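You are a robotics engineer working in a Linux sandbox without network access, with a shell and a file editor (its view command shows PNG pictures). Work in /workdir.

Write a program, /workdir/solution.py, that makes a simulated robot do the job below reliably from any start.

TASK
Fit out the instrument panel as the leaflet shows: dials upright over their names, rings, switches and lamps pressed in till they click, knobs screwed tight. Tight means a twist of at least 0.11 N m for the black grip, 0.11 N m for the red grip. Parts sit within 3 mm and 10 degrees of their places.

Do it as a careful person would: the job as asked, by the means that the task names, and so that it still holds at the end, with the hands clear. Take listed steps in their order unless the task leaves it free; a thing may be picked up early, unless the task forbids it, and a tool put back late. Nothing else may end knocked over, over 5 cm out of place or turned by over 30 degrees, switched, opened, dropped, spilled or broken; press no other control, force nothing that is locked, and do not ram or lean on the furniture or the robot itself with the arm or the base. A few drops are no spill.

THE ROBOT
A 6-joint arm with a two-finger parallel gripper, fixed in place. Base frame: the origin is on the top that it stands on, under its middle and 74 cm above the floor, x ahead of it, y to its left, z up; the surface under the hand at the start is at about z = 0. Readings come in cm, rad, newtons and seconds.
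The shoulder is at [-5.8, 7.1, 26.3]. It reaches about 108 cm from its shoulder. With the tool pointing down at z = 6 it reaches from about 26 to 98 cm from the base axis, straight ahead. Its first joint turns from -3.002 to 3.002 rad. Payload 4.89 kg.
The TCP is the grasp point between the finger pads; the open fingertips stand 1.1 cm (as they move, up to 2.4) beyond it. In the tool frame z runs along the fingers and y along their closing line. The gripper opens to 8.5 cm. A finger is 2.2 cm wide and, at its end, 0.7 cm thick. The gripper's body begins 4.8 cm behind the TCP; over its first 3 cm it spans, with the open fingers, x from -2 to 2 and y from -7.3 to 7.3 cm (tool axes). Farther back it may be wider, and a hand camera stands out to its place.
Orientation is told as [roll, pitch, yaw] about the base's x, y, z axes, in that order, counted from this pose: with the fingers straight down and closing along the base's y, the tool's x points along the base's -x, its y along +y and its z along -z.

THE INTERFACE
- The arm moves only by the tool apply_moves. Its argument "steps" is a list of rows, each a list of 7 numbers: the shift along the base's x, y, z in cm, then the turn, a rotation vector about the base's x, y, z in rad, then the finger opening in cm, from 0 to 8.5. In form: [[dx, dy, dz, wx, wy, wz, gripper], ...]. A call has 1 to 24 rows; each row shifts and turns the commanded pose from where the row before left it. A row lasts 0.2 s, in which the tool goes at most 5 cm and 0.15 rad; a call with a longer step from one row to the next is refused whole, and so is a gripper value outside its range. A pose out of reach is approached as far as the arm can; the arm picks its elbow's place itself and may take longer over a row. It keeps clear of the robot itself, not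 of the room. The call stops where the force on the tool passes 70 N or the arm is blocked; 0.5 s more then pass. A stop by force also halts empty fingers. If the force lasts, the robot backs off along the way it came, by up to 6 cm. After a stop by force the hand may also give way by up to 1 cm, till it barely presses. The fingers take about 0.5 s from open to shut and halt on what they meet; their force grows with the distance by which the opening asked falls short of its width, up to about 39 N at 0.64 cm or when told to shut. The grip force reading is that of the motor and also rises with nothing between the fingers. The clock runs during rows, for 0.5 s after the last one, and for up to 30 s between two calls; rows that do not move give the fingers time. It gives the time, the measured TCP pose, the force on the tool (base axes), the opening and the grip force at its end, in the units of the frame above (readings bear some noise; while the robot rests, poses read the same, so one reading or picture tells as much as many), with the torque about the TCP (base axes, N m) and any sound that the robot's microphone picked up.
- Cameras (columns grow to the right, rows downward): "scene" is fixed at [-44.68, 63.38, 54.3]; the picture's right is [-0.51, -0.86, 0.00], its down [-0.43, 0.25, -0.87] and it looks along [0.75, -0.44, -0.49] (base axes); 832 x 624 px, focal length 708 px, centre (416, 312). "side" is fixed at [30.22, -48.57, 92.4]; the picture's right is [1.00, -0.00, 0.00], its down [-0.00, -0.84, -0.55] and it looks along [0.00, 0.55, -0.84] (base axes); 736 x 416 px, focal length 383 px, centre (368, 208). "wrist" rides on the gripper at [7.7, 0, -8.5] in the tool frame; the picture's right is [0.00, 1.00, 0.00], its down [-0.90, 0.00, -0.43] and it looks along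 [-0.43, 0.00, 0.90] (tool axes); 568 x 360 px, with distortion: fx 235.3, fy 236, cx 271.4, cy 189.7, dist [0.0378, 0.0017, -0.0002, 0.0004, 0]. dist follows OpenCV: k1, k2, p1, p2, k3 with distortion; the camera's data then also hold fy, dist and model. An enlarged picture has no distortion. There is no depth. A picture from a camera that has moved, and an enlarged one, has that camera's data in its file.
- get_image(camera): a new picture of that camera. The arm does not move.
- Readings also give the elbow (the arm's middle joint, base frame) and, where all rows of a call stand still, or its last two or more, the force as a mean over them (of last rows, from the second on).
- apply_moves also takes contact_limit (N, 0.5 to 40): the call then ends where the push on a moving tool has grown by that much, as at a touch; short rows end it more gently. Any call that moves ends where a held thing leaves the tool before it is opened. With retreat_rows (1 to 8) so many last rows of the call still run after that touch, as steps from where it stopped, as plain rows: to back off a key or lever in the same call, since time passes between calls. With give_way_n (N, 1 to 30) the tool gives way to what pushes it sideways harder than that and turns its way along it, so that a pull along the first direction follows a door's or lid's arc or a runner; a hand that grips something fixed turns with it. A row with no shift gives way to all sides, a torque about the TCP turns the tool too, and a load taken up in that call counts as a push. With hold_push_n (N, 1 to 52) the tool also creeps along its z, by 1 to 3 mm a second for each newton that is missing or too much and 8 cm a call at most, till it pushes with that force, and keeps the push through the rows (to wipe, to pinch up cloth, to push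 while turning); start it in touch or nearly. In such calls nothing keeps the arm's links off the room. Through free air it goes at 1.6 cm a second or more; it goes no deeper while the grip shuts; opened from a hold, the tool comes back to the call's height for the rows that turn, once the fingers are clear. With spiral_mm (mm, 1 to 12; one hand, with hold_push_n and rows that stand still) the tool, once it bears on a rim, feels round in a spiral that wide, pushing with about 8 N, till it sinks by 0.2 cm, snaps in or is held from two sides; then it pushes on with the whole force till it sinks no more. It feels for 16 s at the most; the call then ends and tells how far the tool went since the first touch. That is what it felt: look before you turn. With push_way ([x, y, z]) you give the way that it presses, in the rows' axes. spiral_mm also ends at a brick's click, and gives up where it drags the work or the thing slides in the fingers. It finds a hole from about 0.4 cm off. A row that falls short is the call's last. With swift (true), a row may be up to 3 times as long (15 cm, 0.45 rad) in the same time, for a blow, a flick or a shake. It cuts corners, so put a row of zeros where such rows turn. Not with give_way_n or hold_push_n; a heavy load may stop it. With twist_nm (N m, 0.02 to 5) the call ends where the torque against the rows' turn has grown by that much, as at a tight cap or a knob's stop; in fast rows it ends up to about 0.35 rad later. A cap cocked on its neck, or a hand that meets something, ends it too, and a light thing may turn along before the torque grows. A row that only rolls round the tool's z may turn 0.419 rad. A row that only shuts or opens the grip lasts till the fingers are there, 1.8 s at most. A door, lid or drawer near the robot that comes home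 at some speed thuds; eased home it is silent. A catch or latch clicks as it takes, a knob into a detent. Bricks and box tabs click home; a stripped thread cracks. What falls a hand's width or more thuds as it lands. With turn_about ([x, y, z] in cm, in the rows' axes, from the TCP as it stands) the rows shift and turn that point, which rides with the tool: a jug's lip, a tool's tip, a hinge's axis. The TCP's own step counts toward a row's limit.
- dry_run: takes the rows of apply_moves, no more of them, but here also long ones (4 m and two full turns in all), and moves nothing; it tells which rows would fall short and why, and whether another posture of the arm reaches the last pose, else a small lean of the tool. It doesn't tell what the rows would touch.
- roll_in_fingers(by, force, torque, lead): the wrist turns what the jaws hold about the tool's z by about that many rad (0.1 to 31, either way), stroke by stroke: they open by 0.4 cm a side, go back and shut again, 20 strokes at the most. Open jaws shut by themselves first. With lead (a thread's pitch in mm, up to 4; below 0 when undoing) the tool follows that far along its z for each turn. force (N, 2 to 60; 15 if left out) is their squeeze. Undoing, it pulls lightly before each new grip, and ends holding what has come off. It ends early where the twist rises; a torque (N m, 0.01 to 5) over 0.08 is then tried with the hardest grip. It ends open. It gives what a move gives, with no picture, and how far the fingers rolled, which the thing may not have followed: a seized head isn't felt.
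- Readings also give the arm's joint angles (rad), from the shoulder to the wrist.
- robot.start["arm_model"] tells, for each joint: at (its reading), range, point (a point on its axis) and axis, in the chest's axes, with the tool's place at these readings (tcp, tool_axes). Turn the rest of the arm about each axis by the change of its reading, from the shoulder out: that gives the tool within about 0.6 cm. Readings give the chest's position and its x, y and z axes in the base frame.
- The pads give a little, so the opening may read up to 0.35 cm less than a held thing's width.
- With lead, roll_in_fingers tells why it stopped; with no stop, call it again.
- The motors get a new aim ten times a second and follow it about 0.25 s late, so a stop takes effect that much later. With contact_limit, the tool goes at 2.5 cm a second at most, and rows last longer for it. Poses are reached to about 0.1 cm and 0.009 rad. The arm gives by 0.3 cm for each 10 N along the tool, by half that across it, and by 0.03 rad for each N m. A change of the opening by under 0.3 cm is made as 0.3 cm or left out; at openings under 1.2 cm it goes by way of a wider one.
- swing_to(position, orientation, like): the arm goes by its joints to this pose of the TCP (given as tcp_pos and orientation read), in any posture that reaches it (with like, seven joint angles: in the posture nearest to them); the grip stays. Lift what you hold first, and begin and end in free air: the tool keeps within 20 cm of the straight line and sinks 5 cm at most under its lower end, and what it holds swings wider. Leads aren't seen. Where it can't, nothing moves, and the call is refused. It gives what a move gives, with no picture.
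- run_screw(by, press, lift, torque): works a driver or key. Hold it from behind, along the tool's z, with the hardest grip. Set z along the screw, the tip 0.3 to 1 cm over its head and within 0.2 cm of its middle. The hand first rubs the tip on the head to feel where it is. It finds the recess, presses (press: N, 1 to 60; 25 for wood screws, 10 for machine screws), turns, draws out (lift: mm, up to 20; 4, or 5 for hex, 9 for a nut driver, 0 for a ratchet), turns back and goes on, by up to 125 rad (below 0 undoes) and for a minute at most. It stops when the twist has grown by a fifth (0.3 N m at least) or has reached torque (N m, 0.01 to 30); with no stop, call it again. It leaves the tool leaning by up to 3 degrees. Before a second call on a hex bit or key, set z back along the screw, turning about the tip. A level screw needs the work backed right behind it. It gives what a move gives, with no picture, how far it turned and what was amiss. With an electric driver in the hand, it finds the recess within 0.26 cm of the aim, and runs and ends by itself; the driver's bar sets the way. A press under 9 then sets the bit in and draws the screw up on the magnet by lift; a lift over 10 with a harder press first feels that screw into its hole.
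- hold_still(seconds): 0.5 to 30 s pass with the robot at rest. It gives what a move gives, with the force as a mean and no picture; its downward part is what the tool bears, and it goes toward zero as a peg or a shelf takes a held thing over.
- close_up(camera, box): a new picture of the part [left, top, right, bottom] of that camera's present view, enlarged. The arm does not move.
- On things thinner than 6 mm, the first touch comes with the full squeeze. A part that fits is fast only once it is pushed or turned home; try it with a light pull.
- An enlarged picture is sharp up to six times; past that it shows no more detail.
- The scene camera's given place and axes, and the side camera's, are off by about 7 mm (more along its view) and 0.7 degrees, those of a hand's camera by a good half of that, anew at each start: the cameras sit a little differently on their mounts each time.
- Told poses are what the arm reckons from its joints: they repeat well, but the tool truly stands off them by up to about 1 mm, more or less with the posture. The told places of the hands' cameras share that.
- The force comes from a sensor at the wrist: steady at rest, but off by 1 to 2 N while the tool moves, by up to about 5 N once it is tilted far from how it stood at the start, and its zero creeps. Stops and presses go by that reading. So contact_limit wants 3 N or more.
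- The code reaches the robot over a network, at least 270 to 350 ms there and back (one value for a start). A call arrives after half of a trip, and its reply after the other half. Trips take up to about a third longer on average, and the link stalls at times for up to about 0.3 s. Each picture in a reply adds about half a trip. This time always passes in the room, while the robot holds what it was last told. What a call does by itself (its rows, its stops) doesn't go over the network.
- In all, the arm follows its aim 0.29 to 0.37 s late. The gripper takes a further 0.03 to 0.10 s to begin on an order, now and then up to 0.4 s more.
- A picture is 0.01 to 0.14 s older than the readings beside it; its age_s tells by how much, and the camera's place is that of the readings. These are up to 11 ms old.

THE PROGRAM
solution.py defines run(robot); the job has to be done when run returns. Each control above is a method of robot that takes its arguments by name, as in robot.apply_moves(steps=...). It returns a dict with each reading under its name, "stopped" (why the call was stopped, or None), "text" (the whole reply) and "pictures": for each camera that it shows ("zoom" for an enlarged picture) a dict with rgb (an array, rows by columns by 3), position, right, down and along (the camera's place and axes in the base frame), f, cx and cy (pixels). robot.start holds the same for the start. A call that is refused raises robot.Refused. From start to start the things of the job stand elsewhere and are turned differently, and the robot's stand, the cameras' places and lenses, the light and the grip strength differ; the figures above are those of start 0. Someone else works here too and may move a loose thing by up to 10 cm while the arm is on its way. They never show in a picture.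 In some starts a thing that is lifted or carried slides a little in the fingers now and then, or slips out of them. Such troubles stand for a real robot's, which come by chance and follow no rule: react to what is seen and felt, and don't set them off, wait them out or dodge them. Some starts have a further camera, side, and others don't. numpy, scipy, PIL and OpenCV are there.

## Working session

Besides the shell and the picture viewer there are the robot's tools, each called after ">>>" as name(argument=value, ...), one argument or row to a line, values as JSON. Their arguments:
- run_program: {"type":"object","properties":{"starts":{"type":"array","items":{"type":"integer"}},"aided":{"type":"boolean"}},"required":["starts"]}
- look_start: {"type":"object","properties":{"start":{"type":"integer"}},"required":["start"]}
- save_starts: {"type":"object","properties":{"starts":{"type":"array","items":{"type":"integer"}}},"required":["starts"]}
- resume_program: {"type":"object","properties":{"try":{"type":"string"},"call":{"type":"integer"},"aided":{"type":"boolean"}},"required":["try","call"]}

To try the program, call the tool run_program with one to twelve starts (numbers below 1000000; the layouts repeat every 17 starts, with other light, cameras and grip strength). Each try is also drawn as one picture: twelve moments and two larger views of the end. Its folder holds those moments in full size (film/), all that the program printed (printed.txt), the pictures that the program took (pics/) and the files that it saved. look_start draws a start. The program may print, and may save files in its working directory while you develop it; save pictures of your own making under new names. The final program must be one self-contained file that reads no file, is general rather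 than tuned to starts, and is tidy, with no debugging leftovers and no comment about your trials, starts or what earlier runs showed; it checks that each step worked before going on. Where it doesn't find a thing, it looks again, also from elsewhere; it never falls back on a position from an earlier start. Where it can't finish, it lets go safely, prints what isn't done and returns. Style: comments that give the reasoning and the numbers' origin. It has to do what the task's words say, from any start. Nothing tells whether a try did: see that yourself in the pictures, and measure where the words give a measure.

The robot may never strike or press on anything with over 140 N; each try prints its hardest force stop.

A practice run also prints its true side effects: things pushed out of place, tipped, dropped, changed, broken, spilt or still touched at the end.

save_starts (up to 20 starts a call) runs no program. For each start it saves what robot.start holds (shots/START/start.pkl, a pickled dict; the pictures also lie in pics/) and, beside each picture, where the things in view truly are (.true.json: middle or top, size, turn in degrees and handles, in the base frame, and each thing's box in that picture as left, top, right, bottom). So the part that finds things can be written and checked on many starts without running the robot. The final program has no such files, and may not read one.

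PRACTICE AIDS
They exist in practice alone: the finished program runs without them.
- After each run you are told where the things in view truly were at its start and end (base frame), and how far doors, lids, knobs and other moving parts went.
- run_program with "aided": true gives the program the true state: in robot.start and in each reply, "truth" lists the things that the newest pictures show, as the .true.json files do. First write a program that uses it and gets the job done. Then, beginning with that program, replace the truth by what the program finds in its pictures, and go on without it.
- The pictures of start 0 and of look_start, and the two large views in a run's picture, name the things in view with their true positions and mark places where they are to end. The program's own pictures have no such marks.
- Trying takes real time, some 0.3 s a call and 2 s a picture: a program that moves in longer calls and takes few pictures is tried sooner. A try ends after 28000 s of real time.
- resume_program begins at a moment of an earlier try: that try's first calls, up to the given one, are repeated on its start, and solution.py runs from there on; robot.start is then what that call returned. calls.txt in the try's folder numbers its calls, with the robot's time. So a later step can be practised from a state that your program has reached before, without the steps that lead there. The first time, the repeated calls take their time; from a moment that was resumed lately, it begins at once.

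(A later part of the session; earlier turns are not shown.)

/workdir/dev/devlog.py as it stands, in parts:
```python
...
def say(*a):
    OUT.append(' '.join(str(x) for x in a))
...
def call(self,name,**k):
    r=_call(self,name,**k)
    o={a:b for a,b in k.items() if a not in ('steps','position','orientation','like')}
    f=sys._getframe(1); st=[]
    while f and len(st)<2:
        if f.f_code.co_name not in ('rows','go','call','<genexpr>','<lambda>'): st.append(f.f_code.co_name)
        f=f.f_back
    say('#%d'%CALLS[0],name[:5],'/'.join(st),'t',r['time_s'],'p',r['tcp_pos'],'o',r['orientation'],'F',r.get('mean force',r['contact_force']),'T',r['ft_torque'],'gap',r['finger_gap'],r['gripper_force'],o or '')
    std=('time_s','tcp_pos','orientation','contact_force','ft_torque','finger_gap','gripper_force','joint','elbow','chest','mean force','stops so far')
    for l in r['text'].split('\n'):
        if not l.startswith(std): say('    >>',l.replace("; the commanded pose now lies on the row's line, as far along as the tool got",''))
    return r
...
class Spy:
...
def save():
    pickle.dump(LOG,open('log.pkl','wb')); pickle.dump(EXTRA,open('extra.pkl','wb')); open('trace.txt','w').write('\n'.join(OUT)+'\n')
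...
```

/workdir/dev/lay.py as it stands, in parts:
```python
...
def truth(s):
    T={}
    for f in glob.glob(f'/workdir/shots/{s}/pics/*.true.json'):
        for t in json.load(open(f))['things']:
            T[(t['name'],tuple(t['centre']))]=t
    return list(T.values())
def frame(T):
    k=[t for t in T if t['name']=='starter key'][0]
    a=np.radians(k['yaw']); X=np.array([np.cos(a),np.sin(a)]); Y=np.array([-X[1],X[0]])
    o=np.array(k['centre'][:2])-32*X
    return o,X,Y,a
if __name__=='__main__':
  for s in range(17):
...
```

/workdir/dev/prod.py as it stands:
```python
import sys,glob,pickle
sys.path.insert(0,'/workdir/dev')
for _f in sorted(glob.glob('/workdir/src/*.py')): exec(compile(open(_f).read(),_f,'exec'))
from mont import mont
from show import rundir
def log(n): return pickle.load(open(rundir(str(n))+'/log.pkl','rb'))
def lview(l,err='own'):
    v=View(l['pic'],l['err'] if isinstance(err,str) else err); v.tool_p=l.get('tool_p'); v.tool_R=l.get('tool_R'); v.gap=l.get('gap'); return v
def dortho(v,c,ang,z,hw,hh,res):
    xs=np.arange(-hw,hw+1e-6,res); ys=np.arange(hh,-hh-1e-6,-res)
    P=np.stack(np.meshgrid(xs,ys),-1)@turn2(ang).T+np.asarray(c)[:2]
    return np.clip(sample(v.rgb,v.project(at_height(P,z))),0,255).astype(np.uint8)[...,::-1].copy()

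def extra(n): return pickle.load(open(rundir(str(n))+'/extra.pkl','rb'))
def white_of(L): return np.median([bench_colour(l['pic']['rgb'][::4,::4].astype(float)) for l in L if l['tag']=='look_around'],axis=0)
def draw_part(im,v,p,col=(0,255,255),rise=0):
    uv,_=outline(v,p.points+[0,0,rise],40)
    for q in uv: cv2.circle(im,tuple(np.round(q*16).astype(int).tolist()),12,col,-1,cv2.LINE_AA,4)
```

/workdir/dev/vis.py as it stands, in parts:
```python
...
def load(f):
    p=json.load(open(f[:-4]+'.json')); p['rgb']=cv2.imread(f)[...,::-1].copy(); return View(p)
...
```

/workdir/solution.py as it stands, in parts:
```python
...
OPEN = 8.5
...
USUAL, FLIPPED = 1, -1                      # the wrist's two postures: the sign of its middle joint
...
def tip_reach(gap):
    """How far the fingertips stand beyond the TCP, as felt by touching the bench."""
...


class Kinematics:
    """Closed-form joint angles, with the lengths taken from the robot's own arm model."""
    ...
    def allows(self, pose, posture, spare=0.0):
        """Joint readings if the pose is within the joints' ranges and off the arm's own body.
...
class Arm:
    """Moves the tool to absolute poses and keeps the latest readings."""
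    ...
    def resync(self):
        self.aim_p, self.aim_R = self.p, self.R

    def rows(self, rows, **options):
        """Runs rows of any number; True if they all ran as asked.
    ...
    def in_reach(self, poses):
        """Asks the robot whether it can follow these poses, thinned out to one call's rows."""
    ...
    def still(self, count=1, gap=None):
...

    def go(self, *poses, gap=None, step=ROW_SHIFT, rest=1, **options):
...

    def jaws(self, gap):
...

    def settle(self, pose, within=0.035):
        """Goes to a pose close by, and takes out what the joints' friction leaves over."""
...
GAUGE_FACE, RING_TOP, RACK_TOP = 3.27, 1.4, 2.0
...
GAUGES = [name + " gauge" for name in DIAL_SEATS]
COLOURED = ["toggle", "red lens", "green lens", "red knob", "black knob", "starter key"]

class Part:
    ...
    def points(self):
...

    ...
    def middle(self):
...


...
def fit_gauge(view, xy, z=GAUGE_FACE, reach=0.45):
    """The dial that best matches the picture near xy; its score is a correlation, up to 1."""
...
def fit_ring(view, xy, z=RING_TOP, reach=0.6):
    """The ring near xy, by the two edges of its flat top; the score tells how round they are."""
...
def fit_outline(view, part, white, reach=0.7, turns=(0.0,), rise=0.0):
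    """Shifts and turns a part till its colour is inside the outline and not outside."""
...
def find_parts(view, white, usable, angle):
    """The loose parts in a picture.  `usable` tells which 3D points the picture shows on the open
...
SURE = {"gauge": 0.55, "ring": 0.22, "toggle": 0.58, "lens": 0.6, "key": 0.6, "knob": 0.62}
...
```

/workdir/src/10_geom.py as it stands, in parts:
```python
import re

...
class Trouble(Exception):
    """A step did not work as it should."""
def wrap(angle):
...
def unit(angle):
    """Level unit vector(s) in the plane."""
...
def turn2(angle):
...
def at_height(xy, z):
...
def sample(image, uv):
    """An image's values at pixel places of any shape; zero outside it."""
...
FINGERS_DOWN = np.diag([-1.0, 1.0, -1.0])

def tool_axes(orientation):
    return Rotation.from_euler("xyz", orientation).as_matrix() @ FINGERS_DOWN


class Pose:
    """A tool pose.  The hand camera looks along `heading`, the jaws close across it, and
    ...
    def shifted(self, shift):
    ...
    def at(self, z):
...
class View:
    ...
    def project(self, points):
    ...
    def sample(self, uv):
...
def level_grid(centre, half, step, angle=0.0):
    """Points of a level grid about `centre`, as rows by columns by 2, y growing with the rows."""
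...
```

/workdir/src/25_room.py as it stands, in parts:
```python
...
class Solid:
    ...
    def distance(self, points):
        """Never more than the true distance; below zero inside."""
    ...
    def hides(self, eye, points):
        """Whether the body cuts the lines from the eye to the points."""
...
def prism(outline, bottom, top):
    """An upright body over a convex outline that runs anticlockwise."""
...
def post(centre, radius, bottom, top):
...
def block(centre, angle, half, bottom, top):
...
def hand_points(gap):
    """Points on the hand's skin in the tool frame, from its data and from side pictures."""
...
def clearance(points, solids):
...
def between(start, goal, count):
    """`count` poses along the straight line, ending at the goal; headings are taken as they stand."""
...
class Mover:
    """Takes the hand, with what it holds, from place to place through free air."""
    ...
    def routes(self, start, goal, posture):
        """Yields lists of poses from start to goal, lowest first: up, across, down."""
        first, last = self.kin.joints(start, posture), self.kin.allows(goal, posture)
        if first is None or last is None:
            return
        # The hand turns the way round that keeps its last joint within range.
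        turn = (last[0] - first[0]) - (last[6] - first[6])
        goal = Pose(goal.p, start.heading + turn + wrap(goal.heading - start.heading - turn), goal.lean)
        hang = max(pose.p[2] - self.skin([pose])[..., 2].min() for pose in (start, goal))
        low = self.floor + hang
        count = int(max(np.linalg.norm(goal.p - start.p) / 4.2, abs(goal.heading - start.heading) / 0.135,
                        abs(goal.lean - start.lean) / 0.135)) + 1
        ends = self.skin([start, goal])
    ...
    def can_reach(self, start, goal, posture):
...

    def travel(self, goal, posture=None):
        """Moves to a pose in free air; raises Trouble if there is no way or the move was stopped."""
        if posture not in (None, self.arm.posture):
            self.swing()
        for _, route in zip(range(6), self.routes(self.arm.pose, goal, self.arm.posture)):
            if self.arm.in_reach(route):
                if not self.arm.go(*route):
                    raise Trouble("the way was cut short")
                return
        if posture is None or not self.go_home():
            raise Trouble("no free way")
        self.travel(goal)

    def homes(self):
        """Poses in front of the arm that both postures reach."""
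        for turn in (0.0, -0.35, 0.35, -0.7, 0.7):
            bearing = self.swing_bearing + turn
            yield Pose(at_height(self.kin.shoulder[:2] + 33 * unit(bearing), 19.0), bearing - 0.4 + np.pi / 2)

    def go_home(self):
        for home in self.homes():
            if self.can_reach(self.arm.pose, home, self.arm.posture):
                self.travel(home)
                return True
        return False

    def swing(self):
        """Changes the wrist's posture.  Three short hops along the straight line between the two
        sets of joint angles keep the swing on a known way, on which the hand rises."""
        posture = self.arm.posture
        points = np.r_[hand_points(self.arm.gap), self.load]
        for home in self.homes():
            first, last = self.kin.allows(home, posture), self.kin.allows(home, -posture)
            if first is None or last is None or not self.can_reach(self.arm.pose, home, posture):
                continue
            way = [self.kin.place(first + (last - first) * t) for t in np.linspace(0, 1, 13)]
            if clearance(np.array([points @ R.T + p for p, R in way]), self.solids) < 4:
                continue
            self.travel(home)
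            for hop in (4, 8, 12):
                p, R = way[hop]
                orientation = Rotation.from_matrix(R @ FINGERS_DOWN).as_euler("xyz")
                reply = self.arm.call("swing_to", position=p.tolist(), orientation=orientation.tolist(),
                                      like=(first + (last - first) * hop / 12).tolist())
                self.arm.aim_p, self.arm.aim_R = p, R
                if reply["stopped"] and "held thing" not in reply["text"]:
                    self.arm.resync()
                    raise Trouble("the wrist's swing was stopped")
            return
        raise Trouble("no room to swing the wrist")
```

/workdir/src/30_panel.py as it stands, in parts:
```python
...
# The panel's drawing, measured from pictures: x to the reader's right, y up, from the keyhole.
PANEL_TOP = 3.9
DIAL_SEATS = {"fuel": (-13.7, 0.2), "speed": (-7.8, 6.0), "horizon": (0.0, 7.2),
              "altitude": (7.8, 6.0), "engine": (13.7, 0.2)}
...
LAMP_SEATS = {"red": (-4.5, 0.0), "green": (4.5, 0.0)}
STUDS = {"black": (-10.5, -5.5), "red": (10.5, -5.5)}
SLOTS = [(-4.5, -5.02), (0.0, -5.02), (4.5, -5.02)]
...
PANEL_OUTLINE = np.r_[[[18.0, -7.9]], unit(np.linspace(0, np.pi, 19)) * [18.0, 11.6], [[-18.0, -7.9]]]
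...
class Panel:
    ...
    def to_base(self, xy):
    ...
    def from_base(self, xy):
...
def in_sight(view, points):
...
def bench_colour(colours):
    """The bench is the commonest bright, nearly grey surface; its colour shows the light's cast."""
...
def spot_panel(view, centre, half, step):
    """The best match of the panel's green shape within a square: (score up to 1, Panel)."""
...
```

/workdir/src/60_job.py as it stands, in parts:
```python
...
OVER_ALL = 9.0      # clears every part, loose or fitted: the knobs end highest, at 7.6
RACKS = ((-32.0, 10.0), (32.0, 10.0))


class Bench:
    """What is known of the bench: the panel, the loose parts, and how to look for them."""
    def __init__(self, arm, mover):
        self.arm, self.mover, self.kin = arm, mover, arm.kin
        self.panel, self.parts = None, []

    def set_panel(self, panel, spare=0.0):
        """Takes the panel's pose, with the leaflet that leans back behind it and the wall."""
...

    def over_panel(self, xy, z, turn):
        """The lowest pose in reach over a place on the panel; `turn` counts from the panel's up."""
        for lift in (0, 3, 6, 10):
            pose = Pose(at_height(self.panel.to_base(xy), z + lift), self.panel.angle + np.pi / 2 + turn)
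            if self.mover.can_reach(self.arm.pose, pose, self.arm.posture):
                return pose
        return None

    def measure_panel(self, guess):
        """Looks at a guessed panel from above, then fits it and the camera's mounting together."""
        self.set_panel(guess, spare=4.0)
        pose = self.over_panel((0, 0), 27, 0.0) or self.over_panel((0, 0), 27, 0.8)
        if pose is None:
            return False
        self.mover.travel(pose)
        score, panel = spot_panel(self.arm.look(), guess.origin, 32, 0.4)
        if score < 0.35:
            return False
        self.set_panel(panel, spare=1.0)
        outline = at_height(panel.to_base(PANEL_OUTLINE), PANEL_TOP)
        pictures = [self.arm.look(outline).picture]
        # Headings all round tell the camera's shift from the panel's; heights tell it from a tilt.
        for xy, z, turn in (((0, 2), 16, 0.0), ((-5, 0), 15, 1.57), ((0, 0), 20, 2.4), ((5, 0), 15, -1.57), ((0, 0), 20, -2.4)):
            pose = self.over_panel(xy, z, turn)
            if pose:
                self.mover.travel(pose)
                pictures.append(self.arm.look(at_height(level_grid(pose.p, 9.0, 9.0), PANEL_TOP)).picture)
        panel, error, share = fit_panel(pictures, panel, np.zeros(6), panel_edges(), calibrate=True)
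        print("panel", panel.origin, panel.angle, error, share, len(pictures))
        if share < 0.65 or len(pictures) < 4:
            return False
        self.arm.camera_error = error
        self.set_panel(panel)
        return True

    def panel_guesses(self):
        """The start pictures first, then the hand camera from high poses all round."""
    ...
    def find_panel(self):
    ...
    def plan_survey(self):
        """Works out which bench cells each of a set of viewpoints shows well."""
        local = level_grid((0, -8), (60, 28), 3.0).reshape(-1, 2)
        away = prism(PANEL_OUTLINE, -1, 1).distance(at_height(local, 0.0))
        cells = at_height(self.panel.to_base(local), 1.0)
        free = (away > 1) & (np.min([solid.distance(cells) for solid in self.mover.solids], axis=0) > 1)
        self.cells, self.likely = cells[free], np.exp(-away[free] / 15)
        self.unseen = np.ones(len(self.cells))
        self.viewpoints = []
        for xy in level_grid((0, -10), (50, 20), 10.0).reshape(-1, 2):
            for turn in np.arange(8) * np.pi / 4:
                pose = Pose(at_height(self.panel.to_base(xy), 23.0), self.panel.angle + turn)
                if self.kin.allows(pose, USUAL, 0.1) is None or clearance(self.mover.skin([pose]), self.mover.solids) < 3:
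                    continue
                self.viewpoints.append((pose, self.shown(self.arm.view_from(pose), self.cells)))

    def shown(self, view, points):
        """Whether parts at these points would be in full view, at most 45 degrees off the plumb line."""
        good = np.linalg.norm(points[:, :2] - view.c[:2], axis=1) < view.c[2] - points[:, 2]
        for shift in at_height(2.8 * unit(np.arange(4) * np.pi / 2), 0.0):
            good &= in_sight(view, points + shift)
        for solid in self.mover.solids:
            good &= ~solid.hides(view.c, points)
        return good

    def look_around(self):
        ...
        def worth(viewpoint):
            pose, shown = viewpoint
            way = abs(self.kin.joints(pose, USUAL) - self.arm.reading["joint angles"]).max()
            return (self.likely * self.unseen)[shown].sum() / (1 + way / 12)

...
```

```bash
cd /workdir && git init -q 2>/dev/null; mv src/60_job.py src/50_bench.py && python3 - <<'EOF'
s=open('src/50_bench.py').read()
s=s.replace('''RACKS = ((-32.0, 10.0), (32.0, 10.0))
''','''ON_RACKS = ("toggle", "lens", "key")
''')
s=s.replace('''        self.panel, self.parts = None, []
''','''        self.panel, self.white = None, None
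        self.parts, self.racks, self.fitted = [], [], []
''')
s=s.replace('''        score, panel = spot_panel(self.arm.look(), guess.origin, 32, 0.4)
''','''        view = self.arm.look()
        score, panel = spot_panel(view, guess.origin, 32, 0.4)
''')
s=s.replace('''        outline = at_height(panel.to_base(PANEL_OUTLINE), PANEL_TOP)
        pictures = [self.arm.look(outline).picture]
''','''        beside = at_height(panel.to_base(level_grid((0, -5), (40, 15), 1.0)), 0.0)
        self.white = bench_colour(view.sample(view.project(beside[in_sight(view, beside)])))
        pictures = [self.arm.look(at_height(panel.to_base(PANEL_OUTLINE), PANEL_TOP)).picture]
''')
s=s.replace("(((0, 2), 16, 0.0), ((-5, 0), 15, 1.57), ((0, 0), 20, 2.4), ((5, 0), 15, -1.57), ((0, 0), 20, -2.4))",
            "(((0, 5), 14, 0.0), ((-12, 0), 14, 1.2), ((-6, 0), 20, 2.2), ((12, 0), 14, -1.2), ((6, 0), 20, -2.2))")
s=s.replace('''        self.set_panel(panel)
        return True
''','''        self.set_panel(panel)
        self.board = prism(panel.to_base(PANEL_OUTLINE), 0.0, PANEL_TOP)
        return True
''')
a=s.index("    def shown(self"); 
s=s[:a]+'''    def shown(self, view, points, slant=1.0):
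        """Whether parts at these points would be in full view, within a slant from the plumb line."""
        good = np.linalg.norm(points[:, :2] - view.c[:2], axis=1) < slant * (view.c[2] - points[:, 2])
        for shift in at_height(2.6 * unit(np.arange(4) * np.pi / 2), 0.0):
            good &= in_sight(view, points + shift)
        for solid in self.mover.solids + [self.board]:
            good &= ~solid.hides(view.c, points)
        return good

    def look(self):
        """Takes a picture from where the hand stands, and brings the list of parts up to date."""
        view = self.arm.look()

        def usable(points):
            local = self.panel.from_base(points)
            return (self.shown(view, points, 1.15) & (abs(local - SEARCH_MIDDLE) < SEARCH_HALF).all(-1)
                    & (self.board.distance(at_height(points, 1.0)) > 0.7))

        found = find_parts(view, self.white, usable, self.panel.angle)
        for old in self.parts:
            if any(new.name == old.name and np.linalg.norm(new.xy - old.xy) < 2 for new in found):
                continue
            # Glare may hide a part once; a dial that was seen elsewhere has been moved.
            if self.shown(view, old.middle[None], 0.8)[0]:
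                old.score /= 2
            if old.score > SURE[old.kind] / 2 and all(np.linalg.norm(new.xy - old.xy) > 2 for new in found):
                found.append(old)
            elif old.kind == "gauge" and old.score > SURE["gauge"] / 2 and all(new.name != old.name for new in found):
                found = [new for new in found if new.kind != "ring" or np.linalg.norm(new.xy - old.xy) > 2] + [old]
        self.parts = found
        for part in found:
            if part.kind in ON_RACKS and all(rack.distance(at_height(part.xy, 1.0)) > -0.5 for rack in self.racks):
                self.racks.append(block(part.xy, self.panel.angle, (2.3, 1.55), 0.0, RACK_TOP))

    def look_around(self, near=None):
        """Looks from the viewpoint that shows most of what is least well seen, or of what lies
        round a place."""
        likely = self.likely if near is None else np.exp(-np.linalg.norm(self.cells[:, :2] - near, axis=1) / 6)

        def worth(viewpoint):
            pose, shown = viewpoint
            way = abs(self.kin.joints(pose, USUAL) - self.arm.reading["joint angles"]).max()
            return (likely * self.unseen)[shown].sum() / (1 + way / 12)

        for pose, shown in sorted(self.viewpoints, key=worth, reverse=True)[:30]:
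            if self.mover.reach(pose, USUAL, OPEN):
                self.unseen[shown] *= 0.04
                return self.look()
        raise Trouble("no viewpoint is in reach")

    def named(self, name):
        return [part for part in self.parts if part.name == name]

    def search(self, names, near=None):
        """Looks around till a part for each of the names is known; False if the bench has been
        gone over twice in vain."""
        self.unseen[:] = 1.0
        for _ in range(16):
            if all(len(self.named(name)) >= names.count(name) for name in names):
                return True
            self.look_around(near if self.unseen.min() > 1e-3 else None)
        return False

    def obstacles(self, but=None):
        """Everything that the fingers might meet."""
        posts = [post(part.xy, part.radius, 0.0, 4.6 if part.kind == "toggle" else part.points[:, 2].max())
                 for part in self.parts if part is not but]
        studs = [post(self.panel.to_base(xy), 0.6, 0.0, STUD_TOP) for xy in STUDS.values()]
        return self.mover.solids + self.racks + [self.board] + posts + studs + self.fitted
'''
s=s.replace('''        local = level_grid((0, -8), (60, 28), 3.0).reshape(-1, 2)
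''','''        local = level_grid(SEARCH_MIDDLE, SEARCH_HALF - 2, 3.0).reshape(-1, 2)
''')
s=s.replace('''ON_RACKS = ("toggle", "lens", "key")
''','''ON_RACKS = ("toggle", "lens", "key")
SEARCH_MIDDLE, SEARCH_HALF = np.array([0.0, -7.0]), np.array([62.0, 31.0])   # the bench, in the panel's frame
''')
open('src/50_bench.py','w').write(s)
s=open('src/30_panel.py').read()
s=s.replace("PANEL_TOP = 3.9\n","PANEL_TOP, STUD_TOP = 3.9, 6.85\n")
open('src/30_panel.py','w').write(s)
s=open('src/25_room.py').read()
a=s.index("    def travel(self"); b=s.index("    def homes(self")
s=s[:a]+'''    def reach(self, goal, posture=None, gap=None):
        """Moves to a pose through free air, if need be by way of a home pose.  False if there is
        no way; raises Trouble if the move was stopped."""
        posture = posture or self.arm.posture
        if posture != self.arm.posture:
            if not any(self.can_reach(home, goal, posture) for home in self.homes()) or not self.swing():
                return False
        if self.follow(goal, gap):
            return True
        for home in self.homes():
            if self.can_reach(home, goal, posture) and self.follow(home):
                return self.follow(goal, gap)
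        return False

    def follow(self, goal, gap=None):
        for _, route in zip(range(6), self.routes(self.arm.pose, goal, self.arm.posture)):
            if self.arm.in_reach(route):
                if not self.arm.go(*route, gap=gap):
                    raise Trouble("the way was cut short")
                return True
        return False

'''+s[b:]
a=s.index("    def go_home(self"); b=s.index("    def swing(self")
s=s[:a]+s[b:]
s=s.replace('''            if first is None or last is None or not self.can_reach(self.arm.pose, home, posture):
''','''            if first is None or last is None:
''').replace('''self.solids) < 4:
                continue
            self.travel(home)
''','''self.solids) < 4 or not self.follow(home):
                continue
''').replace('''            return
        raise Trouble("no room to swing the wrist")''','''            return True
        return False''')
open('src/25_room.py','w').write(s)
s=open('src/50_bench.py').read()
a=s.index("    def over_panel"); b=s.index("    def measure_panel")
s=s[:a]+'''    def go_over_panel(self, xy, z, turn):
        """Goes to the lowest pose in reach over a place on the panel; `turn` counts from its up."""
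        return any(self.mover.reach(Pose(at_height(self.panel.to_base(xy), z + lift), self.panel.angle + np.pi / 2 + turn))
                   for lift in (0, 3, 6, 10))

'''+s[b:]
s=s.replace('''        pose = self.over_panel((0, 0), 27, 0.0) or self.over_panel((0, 0), 27, 0.8)
        if pose is None:
            return False
        self.mover.travel(pose)
''','''        if not any(self.go_over_panel((0, 0), 27, turn) for turn in (0.0, 0.8, -0.8)):
            return False
''').replace('''            pose = self.over_panel(xy, z, turn)
            if pose:
                self.mover.travel(pose)
                pictures.append(self.arm.look(at_height(level_grid(pose.p, 9.0, 9.0), PANEL_TOP)).picture)
''','''            if self.go_over_panel(xy, z, turn):
                around = level_grid(panel.to_base(np.array(xy) * 0.7), 9.0, 9.0)
                pictures.append(self.arm.look(at_height(around, PANEL_TOP)).picture)
''').replace('''            if self.mover.can_reach(self.arm.pose, pose, self.arm.posture):
                self.mover.travel(pose)
''','''            if self.mover.reach(pose):
''')
open('src/50_bench.py','w').write(s)
EOF
cat > src/60_fitter.py <<'EOF'


# ---------------------------------------------------------------------------------------------
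# Fetching and fitting
# ---------------------------------------------------------------------------------------------

# How each kind of part is handled, measured from pictures and by touch:
#   width  the jaws' opening on it       tips   the fingertips' height when it is picked up
#   stem   its lowest point then         rise   how much higher it stands in its seat
#   entry  how far it goes down into or onto its seat (a knob: before it is turned)
Handling = namedtuple("Handling", "width tips stem rise entry")
HANDLING = {
    "gauge": Handling(4.80, 2.36, 0.0, 1.8, 2.1),
    "ring": Handling(5.54, 0.40, 0.0, 4.0, 1.3),
    "toggle": Handling(1.68, 2.20, 0.6, 1.9, 1.4),
    "lens": Handling(1.75, 2.50, 0.8, 1.9, 1.2),
    "key": Handling(0.59, 2.80, 0.6, 2.3, 1.4),
    "knob": Handling(2.60, 0.30, 0.0, 6.3, 0.6),
}
# What clicks in is pressed from above: the opening that puts the fingertips on the ring's band,
# either side of the lever or together on the dome, and the height of that surface when home.
PRESSES = {"ring": (4.2, 5.62), "toggle": (1.25, 4.8), "lens": (0.0, 5.7)}
KEYED = ("gauge", "toggle", "key")      # these must keep their turn
ALL_ROUND = np.arange(24) * np.pi / 12
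SWING_COST = 1.0
Way = namedtuple("Way", "cost pose back posture gap")


def measure(view, part, white, rise=0.0):
    """Fits one expected part, standing `rise` higher than at first."""
    if part.kind == "gauge":
        return fit_gauge(view, part.xy, GAUGE_FACE + rise, reach=0.7)
    if part.kind == "ring":
        return fit_ring(view, part.xy, RING_TOP + rise)
    return fit_outline(view, part, white, turns=(-0.15, 0.0, 0.15), rise=rise)


def grasp_pose(part, heading, lean=0.0):
    """The pose whose fingertips are at the part's height for them.  A leaning finger has a corner
    lowest, and bears best with that corner near the part's middle."""
    how = HANDLING[part.kind]
    R = Pose((0, 0, 0), heading, lean).R
    reach = tip_reach(how.width)
    p = at_height(part.xy, 0.0) - R @ [-1.1 * np.clip(lean / 0.8, -1, 1), 0, reach]
    p[2] = how.tips + reach * np.cos(lean) + 1.1 * abs(np.sin(lean))
    return Pose(p, heading, lean)


class Fitter:
    def __init__(self, robot):
        self.arm = Arm(robot)
        self.kin, self.mover = self.arm.kin, Mover(self.arm)
        self.bench = Bench(self.arm, self.mover)
        self.held = None        # the part in the hand, as it stood when it was gripped
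        self.grasp = None       # the tool's pose then

    # --- Choosing ways -------------------------------------------------------------------------

    def ways(self, pose, gaps, solids, height):
        """The ways to come down to a pose, in either posture, from fingertips `height` higher.
        Their cost counts nearness to things, within 0.8 cm, and the joints' travel."""
        up, back = np.array([0.0, 0.0, 1.0]), -pose.R[:, 2]
        for posture in (USUAL, FLIPPED):
            joints = self.kin.allows(pose, posture, 0.03)
            if joints is None:
                continue
            for straight in (height, 2.0, 0.5) if pose.lean else (height,):
                path = [pose.shifted(straight * up), pose.shifted(straight * up + (height - straight) / back[2] * back)]
                if (all(self.kin.allows(step, posture, 0.03) is not None for step in path)
                        and clearance(self.mover.skin(between(pose, path[0], 4) + between(*path, 4), OPEN), self.mover.solids) > 0.8):
                    break
            else:
                continue
            moving = SWING_COST if posture != self.arm.posture else 0.08 * abs(joints - self.arm.reading["joint angles"]).max()
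            for choice, gap in enumerate(gaps):
                skin = hand_points(gap) @ pose.R.T + pose.p
                room = np.array([solid.distance(skin).min() for solid in solids])
                if room.min() > 0.08 and skin[:, 2].min() > 0.1:
                    yield Way(moving + 0.5 * choice + 4 * (np.maximum(0.8 - room, 0) ** 2).sum(), pose, path, posture, gap)

    def ways_to_seat(self, part, grasp, seat):
        """The ways to bring a part, gripped at `grasp`, to its seat."""
        how, panel = HANDLING[part.kind], self.bench.panel
        headings = [grasp.heading + panel.angle - part.angle] if part.kind in KEYED else ALL_ROUND
        solids = [solid for solid in self.bench.obstacles(but=part) if 0 < solid.distance(at_height(seat, 4.0)) < 14]
        place = at_height(seat, grasp.p[2] + how.rise)
        return [way for heading in headings
                for way in self.ways(Pose(place, heading), [how.width + 0.9], solids, how.entry + 1.2)]

    def ways_to_pick(self, part, seat):
        """The ways to pick a part up, best first.  Where no upright hand gets at it, leaning ones;
        the part is then set down in a better place."""
        how = HANDLING[part.kind]
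        solids = [solid for solid in self.bench.obstacles(but=part) if solid.distance(part.middle) < 22]
        headings = part.angle + {"toggle": np.array([0.5, -0.5]), "key": np.array([0, 1])}[part.kind] * np.pi \
            if part.kind in ("toggle", "key") else ALL_ROUND
        gaps, found, onward = [how.width + 1.3, how.width + 0.7], [], {}
        for lean in (0.0, 0.25, -0.25, 0.5, -0.45, 0.8, 0.95):
            for heading in headings:
                for way in self.ways(grasp_pose(part, heading, lean), gaps, solids, OVER_ALL + 0.3 - how.tips):
                    key = heading if part.kind in KEYED else None
                    if key not in onward:
                        onward[key] = self.ways_to_seat(part, Pose(grasp_pose(part, heading).p, heading), seat)
                    # A swing of the wrist with the part in hand counts double.
                    later = [to.cost - SWING_COST * (to.posture != self.arm.posture) + 2 * SWING_COST * (to.posture != way.posture)
                             for to in onward[key]]
                    if lean or later:
                        found.append(way._replace(cost=way.cost + (6 + 2 * abs(lean) if lean else min(later))))
            if found and min(way.cost for way in found) < 7 + 2 * abs(lean):
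                break
        return sorted(found, key=lambda way: way.cost)

    # --- Picking up ----------------------------------------------------------------------------

    def close_look(self, part, rise=0.0):
        around = at_height(level_grid(part.xy, part.radius + 1.0, part.radius + 1.0), part.middle[2] + rise)
        return measure(self.arm.look(around), part, self.bench.white, rise)

    def holds(self, part):
        return abs(self.arm.width - HANDLING[part.kind].width) < 0.3

    def pick(self, name, seat):
        """Picks up a part of this name.  Things may have been moved since they were last seen, so
        the grip is aimed by pictures from right above, and planned anew if they differ."""
        near, tried = None, []
        for _ in range(8):
            if not self.bench.search([name], near):
                raise Trouble("it was not found")
            parts = self.bench.named(name)
            if name not in ("bezel ring", "toggle"):
                parts = [max(parts, key=lambda part: part.score)]
            options = sorted(((way.cost + 3 * (part.score < SURE[part.kind])
                               + sum(2.0 for pose in tried if np.linalg.norm(pose.p - way.pose.p) < 2
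                                     and abs(wrap(pose.heading - way.pose.heading)) < 0.8), part, way)
                              for part in parts for way in self.ways_to_pick(part, seat)), key=lambda option: option[0])
            part, way = next(((part, way) for _, part, way in options[:25]
                              if self.mover.reach(way.back[-1], way.posture, OPEN)), (None, None))
            if part is None:
                raise Trouble("there is no way to grip it")
            tried.append(way.pose)
            near = part.xy
            self.bench.look()
            seen = self.close_look(part)
            self.bench.parts = [other for other in self.bench.parts if np.linalg.norm(other.xy - part.xy) > 2 or other.kind != part.kind]
            if seen.score < 0.85 * SURE[seen.kind]:
                continue
            self.bench.parts.append(seen)
            aimed = grasp_pose(seen, way.pose.heading + (seen.angle - part.angle) * (seen.kind in ("toggle", "key")), way.pose.lean)
            skin = hand_points(way.gap) @ aimed.R.T + aimed.p
            if seen.name == name and clearance(skin, self.bench.obstacles(but=seen)) > 0:
                if self.grip(seen, aimed, way):
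                    return
        raise Trouble("it could not be gripped")

    def grip(self, part, pose, way):
        arm = self.arm
        path = [Pose(step.p + pose.p - way.pose.p, pose.heading, pose.lean) for step in way.back]
        arm.go(path[1], gap=way.gap, rest=2)
        # Down to the height of the tallest loose part at speed, then feeling for anything in the way.
        if pose.lean:
            down = arm.go(path[0], pose, step=0.5, contact_limit=7)
        else:
            down = (arm.go(pose.at(pose.p[2] + 5.1 - HANDLING[part.kind].tips), rest=0)
                    and arm.go(pose, step=0.5, contact_limit=7))
        if down:
            arm.settle(pose)
            arm.jaws(0.0)
        if not down or not self.holds(part):
            arm.jaws(way.gap)
            arm.go(*path)
            return False
        self.bench.parts.remove(part)
        self.held, self.grasp = part, Pose(arm.p, pose.heading, pose.lean)
        self.in_hand = self.close_look(part)
        stem = at_height(part.xy, HANDLING[part.kind].stem)
        self.mover.load = (np.r_[part.points, [stem]] - pose.p) @ pose.R
        if not arm.go(pose.shifted([0, 0, min(2.0, path[0].p[2] - pose.p[2])]), step=0.6, rest=0) or not arm.go(*path):
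            raise Trouble("it was lost in lifting")
        return True

    def let_go(self, gap):
        self.arm.jaws(gap)
        self.held, self.mover.load = None, np.zeros((0, 3))

    def set_down(self):
        """Puts the held part on a free spot of the bench that an upright hand reaches."""
        part, grasp, arm = self.held, self.grasp, self.arm
        solids = self.bench.obstacles()
        spots = self.bench.panel.to_base(level_grid((0, -8), (46, 14), 2.0).reshape(-1, 2))
        room = np.min([solid.distance(at_height(spots, 1.0)) for solid in solids], axis=0) - part.radius
        radii = np.linalg.norm(spots - self.kin.shoulder[:2], axis=1)
        costs = np.linalg.norm(spots - arm.p[:2], axis=1) + 10 * np.maximum(5 - room, 0) + 100 * (abs(radii - 56) > 24)
        gap = HANDLING[part.kind].width + 1.0
        for spot in spots[np.argsort(costs)[:12]]:
            ways = [way for turn in ALL_ROUND for way in self.ways(
                Pose(at_height(spot + turn2(turn) @ (grasp.p[:2] - part.xy), grasp.p[2]), grasp.heading + turn, grasp.lean),
                [gap], solids, OVER_ALL + 0.3)]
            for way in sorted(ways, key=lambda way: way.cost)[:3]:
                if not self.mover.reach(way.back[-1], way.posture):
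                    continue
                arm.go(way.back[0], way.pose.shifted([0, 0, 5.0]), rest=0)
                arm.go(way.pose.shifted([0, 0, -0.3]), step=0.4, contact_limit=5, rest=0)
                if arm.p[2] < way.pose.p[2] + 0.9:
                    self.let_go(gap)
                    self.bench.parts.append(Part(part.name, spot, part.angle + way.pose.heading - grasp.heading, part.score))
                arm.go(*way.back)
                if self.held is None:
                    return
        raise Trouble("there is no place to set it down")

    # --- Fitting -------------------------------------------------------------------------------

    def seat(self, seat):
        """Carries the held part over its seat and lowers it in; returns the way that was taken."""
        part, arm = self.held, self.arm
        how = HANDLING[part.kind]
        ways = sorted(self.ways_to_seat(part, self.grasp, seat), key=lambda way: way.cost)
        way = next((way for way in ways[:12] if self.mover.reach(way.back[-1], way.posture)), None)
        if way is None:
            raise Trouble("its seat is out of reach")
        if not self.holds(part):
            raise Trouble("it was lost on the way")
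        turn = way.pose.heading - self.grasp.heading
        was = turn2(turn) @ (self.in_hand.xy - self.grasp.p[:2])
        seen = self.close_look(Part(part.name, arm.p[:2] + was, part.angle + turn), arm.p[2] - self.grasp.p[2])
        slid = seen.xy - arm.p[:2] - was
        print("  in hand", part.name, "score %.2f %.2f" % (self.in_hand.score, seen.score), "at grip", (turn2(-self.grasp.heading) @ (self.in_hand.xy - self.grasp.p[:2])).round(2),
              "slid", (turn2(-way.pose.heading) @ slid).round(2), "turn %.1f" % np.degrees(wrap(seen.angle - turn - self.in_hand.angle)))
        pose = way.pose.shifted(at_height(turn2(turn) @ (self.grasp.p[:2] - part.xy), 0.0))
        arm.settle(pose.shifted([0, 0, how.entry + 0.4]))
        before = arm.p
        arm.go(arm.pose.at(pose.p[2] - 0.2), step=0.25, contact_limit=5, rest=0)
        if arm.p[2] > pose.p[2] + min(0.5, how.entry / 2):
            arm.rows(arm.still(3), hold_push_n=10, spiral_mm=4)
        print("  seated %.2f" % (arm.p[2] - pose.p[2]), "moved", (arm.p - before)[:2].round(2), "off", (arm.p - pose.p)[:2].round(2))
        if arm.p[2] > pose.p[2] + min(0.5, how.entry / 2):
            arm.go(arm.pose.at(way.back[-1].p[2]))
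            raise Trouble("it did not go into its seat")
        return way

    def ease(self):
        """Takes a push off the tool, down to about 3 N, so that nothing jumps when the jaws open."""
        if self.arm.force[2] > 4:
            self.arm.go(self.arm.pose.shifted([0, 0, 0.03 * (self.arm.force[2] - 3)]))

    def clicked(self):
        return re.search(r"heard:.*(snap|click)", self.arm.heard) is not None

    def press(self, kind, way):
        """Presses a seated part from above, harder and harder, till it clicks."""
        arm = self.arm
        gap, top = PRESSES[kind]
        pose = Pose(at_height(way.pose.p, top + tip_reach(gap)), way.pose.heading)
        if kind == "toggle":    # its head leaves more room beside the lever along its long side
            pose = next((turned for turned in (Pose(pose.p, pose.heading + side * np.pi / 2) for side in (1, -1))
                         if self.kin.allows(turned, way.posture, 0.03) is not None
                         and abs(self.kin.joints(turned, way.posture)[6] - arm.reading["joint angles"][6]) < 2), pose)
        arm.go(pose.shifted([0, 0, 2.6]), gap=gap, rest=3)
        arm.settle(pose.shifted([0, 0, 0.8]))
        arm.go(arm.pose.at(pose.p[2] - 0.3), step=0.2, contact_limit=5, rest=0)
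        for force in (22, 36, 50):
            if not self.clicked():
                arm.rows(arm.still(6), hold_push_n=force)
                print("  pressed", force, "%.2f" % (arm.p[2] - pose.p[2]), self.clicked())
        self.rise(pose.p[2] + 2.6)
        if not self.clicked():
            raise Trouble("it did not click")

    def rise(self, z):
        """Straight up.  Fingers that pressed on something may be told that they have lost it."""
        for _ in range(3):
            if self.arm.go(self.arm.pose.at(z)):
                return
        raise Trouble("the hand cannot rise")

    def screw(self, way):
        """Turns a knob down its M6 stud (pitch 1 mm) to twice the twist asked for."""
        arm, rolled, start = self.arm, 0.0, self.arm.p[2]
        for _ in range(3):
            reply = arm.call("roll_in_fingers", by=24, force=15, torque=0.22, lead=1.0)
            arm.resync()
            arm.gap = arm.width
            rolled += float(re.search(r"fingers rolled: ([-\d.]+)", reply["text"]).group(1))
            if "stopped:" in reply["text"]:
                break
        self.held, self.mover.load = None, np.zeros((0, 3))
        print("  rolled %.1f sank %.2f" % (rolled, start - arm.p[2]), "rose to the torque" in reply["text"])
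        self.rise(start + 3.0)
        if "rose to the torque" not in reply["text"]:
            raise Trouble("it did not get tight")

    def fit(self, name, seat):
        self.pick(name, seat)
        while self.grasp.lean:
            self.set_down()
            self.pick(name, seat)
        part, arm = self.held, self.arm
        how = HANDLING[part.kind]
        arm.heard = ""
        way = self.seat(seat)
        if part.kind == "knob":
            self.screw(way)
        else:
            if part.kind in PRESSES and not self.clicked():
                arm.rows(arm.still(6), hold_push_n=16)
                print("  pushed %.2f" % (arm.p[2] - way.pose.p[2]), self.clicked(), "off", (arm.p - way.pose.p)[:2].round(2))
            self.ease()
            self.let_go(way.gap)
            self.rise(OVER_ALL + 1.5)
            if part.kind in PRESSES and not self.clicked():
                self.press(part.kind, way)
        self.bench.fitted.append(post(seat, part.radius, 0.0, part.points[:, 2].max() + how.rise))


def steps():
    """The leaflet's steps in their order: which part goes where on the panel."""
    return ([(name + " gauge", seat) for name, seat in DIAL_SEATS.items()]
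            + [("bezel ring", seat) for seat in DIAL_SEATS.values()]
            + [("toggle", seat) for seat in SLOTS]
            + [(name + " lens", seat) for name, seat in LAMP_SEATS.items()]
            + [(name + " knob", seat) for name, seat in STUDS.items()]
            + [("starter key", (0.0, 0.0))])


def work(robot):
    fitter = Fitter(robot)
    bench = fitter.bench
    bench.find_panel()
    bench.search([name for name, _ in steps()])
    print("parts", len(bench.parts), "t", fitter.arm.reading["time_s"])
    for name, seat in steps():
        print(name, fitter.arm.reading["time_s"], fitter.arm.posture)
        fitter.fit(name, bench.panel.to_base(seat))
    bench.go_over_panel((0, 0), 20, 0.0)
    fitter.arm.jaws(OPEN)
    fitter.arm.look(at_height(bench.panel.to_base(PANEL_OUTLINE), PANEL_TOP))
EOF
sed -i 's/^import re$/import re\nfrom collections import namedtuple/' src/10_geom.py
cat > dev/run.py <<'EOF'


_fp=Bench.find_panel
def fp(self):
    _fp(self); EXTRA['panel']=(self.panel.origin,self.panel.angle); EXTRA['white']=self.white
Bench.find_panel=fp
def print(*a): say('==',*a); SHORT.append(' '.join(str(x) for x in a))
SHORT=[]
def run(robot):
    try: work(Spy(robot))
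    finally:
        save(); open('short.txt','w').write('\n'.join(SHORT)+'\n')
EOF
cat > build.sh <<'EOF'
#!/bin/sh
cd /workdir; cat src/*.py dev/devlog.py dev/run.py > solution.py; python3 -c "import solution"
EOF
chmod +x build.sh; ./build.sh
cat > dev/fake.py <<'EOF'
# kinematic stand-in to exercise the planners offline
from prod import *
from lay import truth, frame
class Fake:
    class Refused(Exception): pass
    def __init__(s,n):
        s.start=pickle.load(open(f'/workdir/shots/{n}/start.pkl','rb')); s.K=Kinematics(s.start)
        s.p=np.array(s.start['tcp_pos'],float); s.R=tool_axes(s.start['orientation']); s.post=1; s.gap=8.5; s.t=0; s.width=0; s.swings=0
    def reply(s):
        pose=Pose(s.p,np.arctan2(-s.R[0,1],s.R[1,1]),np.arctan2(s.R[2,0],-s.R[2,2])); q=s.K.joints(pose,s.post)
        return {'tcp_pos':s.p.tolist(),'orientation':Rotation.from_matrix(s.R@FINGERS_DOWN).as_euler('xyz').tolist(),'contact_force':[0,0,0],'finger_gap':max(s.gap,s.width),'joint angles':list(q if q is not None else [0,0,0,1,0,s.post,0]),'stopped':None,'text':'heard: snap','time_s':round(s.t,1)}
    def apply_moves(s,steps,**k):
        assert len(steps)<=24
        for r in steps:
            assert np.linalg.norm(r[:3])<=5 and np.linalg.norm(r[3:6])<=.15,r
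            s.p=s.p+r[:3]; s.R=Rotation.from_rotvec(r[3:6]).as_matrix()@s.R; s.gap=r[6]; s.t+=.2
        s.t+=1; return s.reply()
    def dry_run(s,steps): return {'text':'every row is in reach'}
    def swing_to(s,position,orientation,like):
        s.p=np.array(position); s.R=tool_axes(orientation); s.post=1 if like[5]>0 else -1; s.t+=3; s.swings+=1/3; return s.reply()
    def roll_in_fingers(s,**k):
        r=s.reply(); r['text']='fingers rolled: 30\nstopped: rose to the torque'; s.width=0; s.gap=3.8; return s.reply()|{'text':r['text']}
def trial(n,shuffle=None):
    R=Fake(n); F=Fitter(R); B=F.bench; T=truth(n); o,X,Y,a=frame(T); P=Panel(o-10*Y,a)
    F.arm.go(F.arm.pose.at(38)); B.set_panel(P); B.board=prism(P.to_base(PANEL_OUTLINE),0,PANEL_TOP); B.plan_survey()
    B.parts=[Part(t['name'],t['centre'][:2],np.radians(t['yaw']),1) for t in T]+[Part('red knob',P.to_base((-41.5,8)),0,1),Part('black knob',P.to_base((40.6,9)),0,1)]
    B.racks=[block(P.to_base((x,10)),a,(6.8,1.55),0,2) for x in (-32,32)]
    if shuffle: shuffle(B)
    B.look=lambda:None
    def cl(part,rise=0): R.width=HANDLING[part.kind].width; return Part(part.name,part.xy,part.angle,1)
    F.close_look=cl; out=[]
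    g=F.grip
    def grip(part,pose,way): out.append('%s%s%s(%.1f)'%(part.kind[0],'F' if way.posture<0 else '','~%.2f'%pose.lean if pose.lean else '',way.cost)); return g(part,pose,way)
    F.grip=grip; st=F.seat
    def seat(x):
        p0=F.arm.posture; w=st(x)
        if w.posture!=p0: out.append('SW')
        return w
    F.seat=seat
    for name,s in steps():
        try: F.fit(name,P.to_base(s))
        except Trouble as e: out.append('!!%s: %s'%(name,e)); F.let_go(8); F.arm.go(F.arm.pose.at(13))
    return 'swings %d t %d '%(round(R.swings),R.t)+' '.join(out)
if __name__=='__main__':
    import time,builtins
    pr=builtins.print; builtins.print=lambda *a,**k:None
    for n in (map(int,sys.argv[1].split(',')) if len(sys.argv)>1 else range(17)):
        t=time.time(); r=trial(n); pr(n,'%.0fs'%(time.time()-t),r)
EOF
python3 dev/fake.py
```

```text
0 7s swings 3 t 532 g(0.7) gF(1.6) gF(0.7) gF(0.7) gF(0.7) rF(0.1) rF(0.2) rF(0.2) rF(0.1) rF(0.2) tF(3.7) tF(4.1) tF(3.1) lF(0.6) lF(0.5) k(3.0) SW kF(0.1) kF(0.2)
1 7s swings 5 t 568 g(0.7) gF(1.6) gF(0.6) gF(0.7) gF(0.7) rF(0.2) rF(0.2) rF(0.3) rF(0.4) rF~0.50(7.3) rF(0.2) tF(3.9) tF(4.6) t(6.3) SW lF(0.5) lF(0.5) kF(0.1) k(3.1) SW kF(0.2)
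2 7s swings 3 t 518 g(0.7) g(0.7) gF(1.6) gF(0.7) gF(0.7) rF(0.1) rF(0.1) rF(0.2) rF(0.1) rF(0.1) tF(3.7) tF(4.1) tF(3.1) lF(0.6) lF(0.5) k(3.0) SW kF(0.1) kF(0.2)
3 7s swings 2 t 563 g(0.7) g(0.6) g(0.6) g~0.25(6.7) g(0.7) g(0.7) r(0.1) r(0.1) r(0.2) rF(1.1) rF(0.2) t(4.6) t(4.6) t~-0.25(7.8) t(2.2) l(0.5) l(0.5) k(0.1) k~0.25(6.7) k(0.1) k(0.1)
4 7s swings 5 t 567 g(0.7) g(0.7) g(0.6) g(0.7) gF(1.6) rF(0.2) rF(0.2) rF(0.2) rF(0.4) rF~0.25(6.6) rF(0.1) tF(3.9) tF(4.6) t(6.3) SW lF(0.5) lF(0.5) kF(0.1) k(3.1) SW kF(0.2)
5 7s swings 5 t 567 g(0.7) g(0.7) g(0.6) g(0.7) gF(1.6) rF(0.2) rF(0.2) rF(0.2) rF(0.2) rF~0.25(6.6) rF(0.1) tF(3.9) tF(4.6) t(6.3) SW lF(0.5) lF(0.5) kF(0.1) k(3.1) SW kF(0.2)
6 7s swings 3 t 553 g(0.7) gF(1.6) gF(0.6) gF(0.7) gF(0.7) rF(0.2) rF(0.1) rF(0.4) r(1.1) r~0.80(7.7) r(0.2) tF(4.6) tF(4.9) tF(3.3) lF(0.6) lF(0.5) kF(0.1) kF(0.1) kF(0.1)
7 7s swings 3 t 514 g(0.7) g(0.6) g(0.6) g(0.7) g(0.7) r(0.2) r(0.2) r(0.1) r(0.2) rF(1.1) tF(3.7) tF(4.1) tF(3.1) lF(0.6) lF(0.5) k(3.0) SW kF(0.1) kF(0.2)
8 39s swings 3 t 513 g(0.7) g~0.50(7.1) !!speed gauge: there is no place to set it down gF(1.6) gF(0.7) gF(0.7) rF(0.2) rF(0.2) rF(0.2) rF(0.1) rF(0.1) tF(3.7) tF(4.1) tF(3.1) lF(0.6) lF(0.5) k(3.0) SW kF(0.1) kF(0.2)
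9 41s swings 3 t 507 g(0.7) g~0.50(7.0) !!speed gauge: there is no place to set it down gF(1.6) gF(0.7) gF(0.7) rF(0.1) rF(0.2) rF(0.2) rF(0.2) rF(0.2) tF(3.7) tF(4.1) tF(3.1) lF(0.6) lF(0.5) k(3.0) SW kF(0.1) kF(0.2)
10 20s swings 2 t 567 g(0.7) g(0.6) g(0.6) g~0.25(6.6) g(0.6) g(0.7) r(0.2) r(0.2) rF(1.1) !!bezel ring: its seat is out of reach rF(0.2) rF(0.2) t(4.6) t(4.6) t~-0.45(8.2) t(2.3) l(0.5) l(0.5) k(0.1) k~0.50(7.1) k(0.1) k(0.1)
11 7s swings 2 t 593 g(0.7) g(0.6) g(0.6) g~0.25(6.6) g(0.6) g(0.6) r(0.2) r(0.2) r(0.2) r(0.2) rF(1.1) t(4.6) t(4.6) t~-0.45(8.2) t(2.3) l(0.5) l(0.5) k(0.1) k~0.50(7.1) k(0.1) k(0.1)
12 8s swings 3 t 575 g(0.7) g~0.50(7.0) g(0.7) g(0.6) g(0.7) g(0.7) r(0.2) r(0.1) r(0.1) r(0.1) r(0.1) tF(4.3) tF(4.5) tF(3.5) lF(0.6) lF(0.5) k(3.0) SW kF(0.1) kF(0.2)
13 7s swings 5 t 579 g(0.7) g(0.6) g(0.6) g(0.7) gF(1.6) rF(0.2) rF(0.2) rF(0.2) rF(0.3) rF~0.50(7.3) rF(0.1) tF(3.9) tF(4.6) t(6.3) SW lF(0.5) lF(0.5) kF(0.1) k(3.1) SW kF(0.2)
14 8s swings 2 t 546 g(0.7) g(0.6) g(0.6) g(0.6) g(0.7) r(0.1) r(0.2) rF(1.1) rF~0.25(6.6) rF(0.1) rF~0.50(7.1) rF(0.1) t(4.6) t(4.6) t(3.4) l(0.6) l(0.5) k(0.1) k(0.1) k(0.2)
15 7s swings 3 t 527 g(0.7) gF(1.6) gF(0.6) gF(0.7) gF(0.7) rF(0.1) rF(0.2) rF(0.2) rF(0.2) rF(0.2) tF(3.7) tF(4.1) tF(3.1) lF(0.6) lF(0.5) k(3.0) SW kF(0.1) kF(0.2)
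16 39s swings 3 t 508 g(0.7) g~0.50(7.2) !!speed gauge: there is no place to set it down g(0.7) g(0.7) g(0.7) r(0.1) r(0.1) r(0.1) r(0.1) rF(1.1) tF(3.7) tF(4.1) tF(3.1) lF(0.6) lF(0.5) k(3.0) SW kF(0.1) kF(0.2)
```

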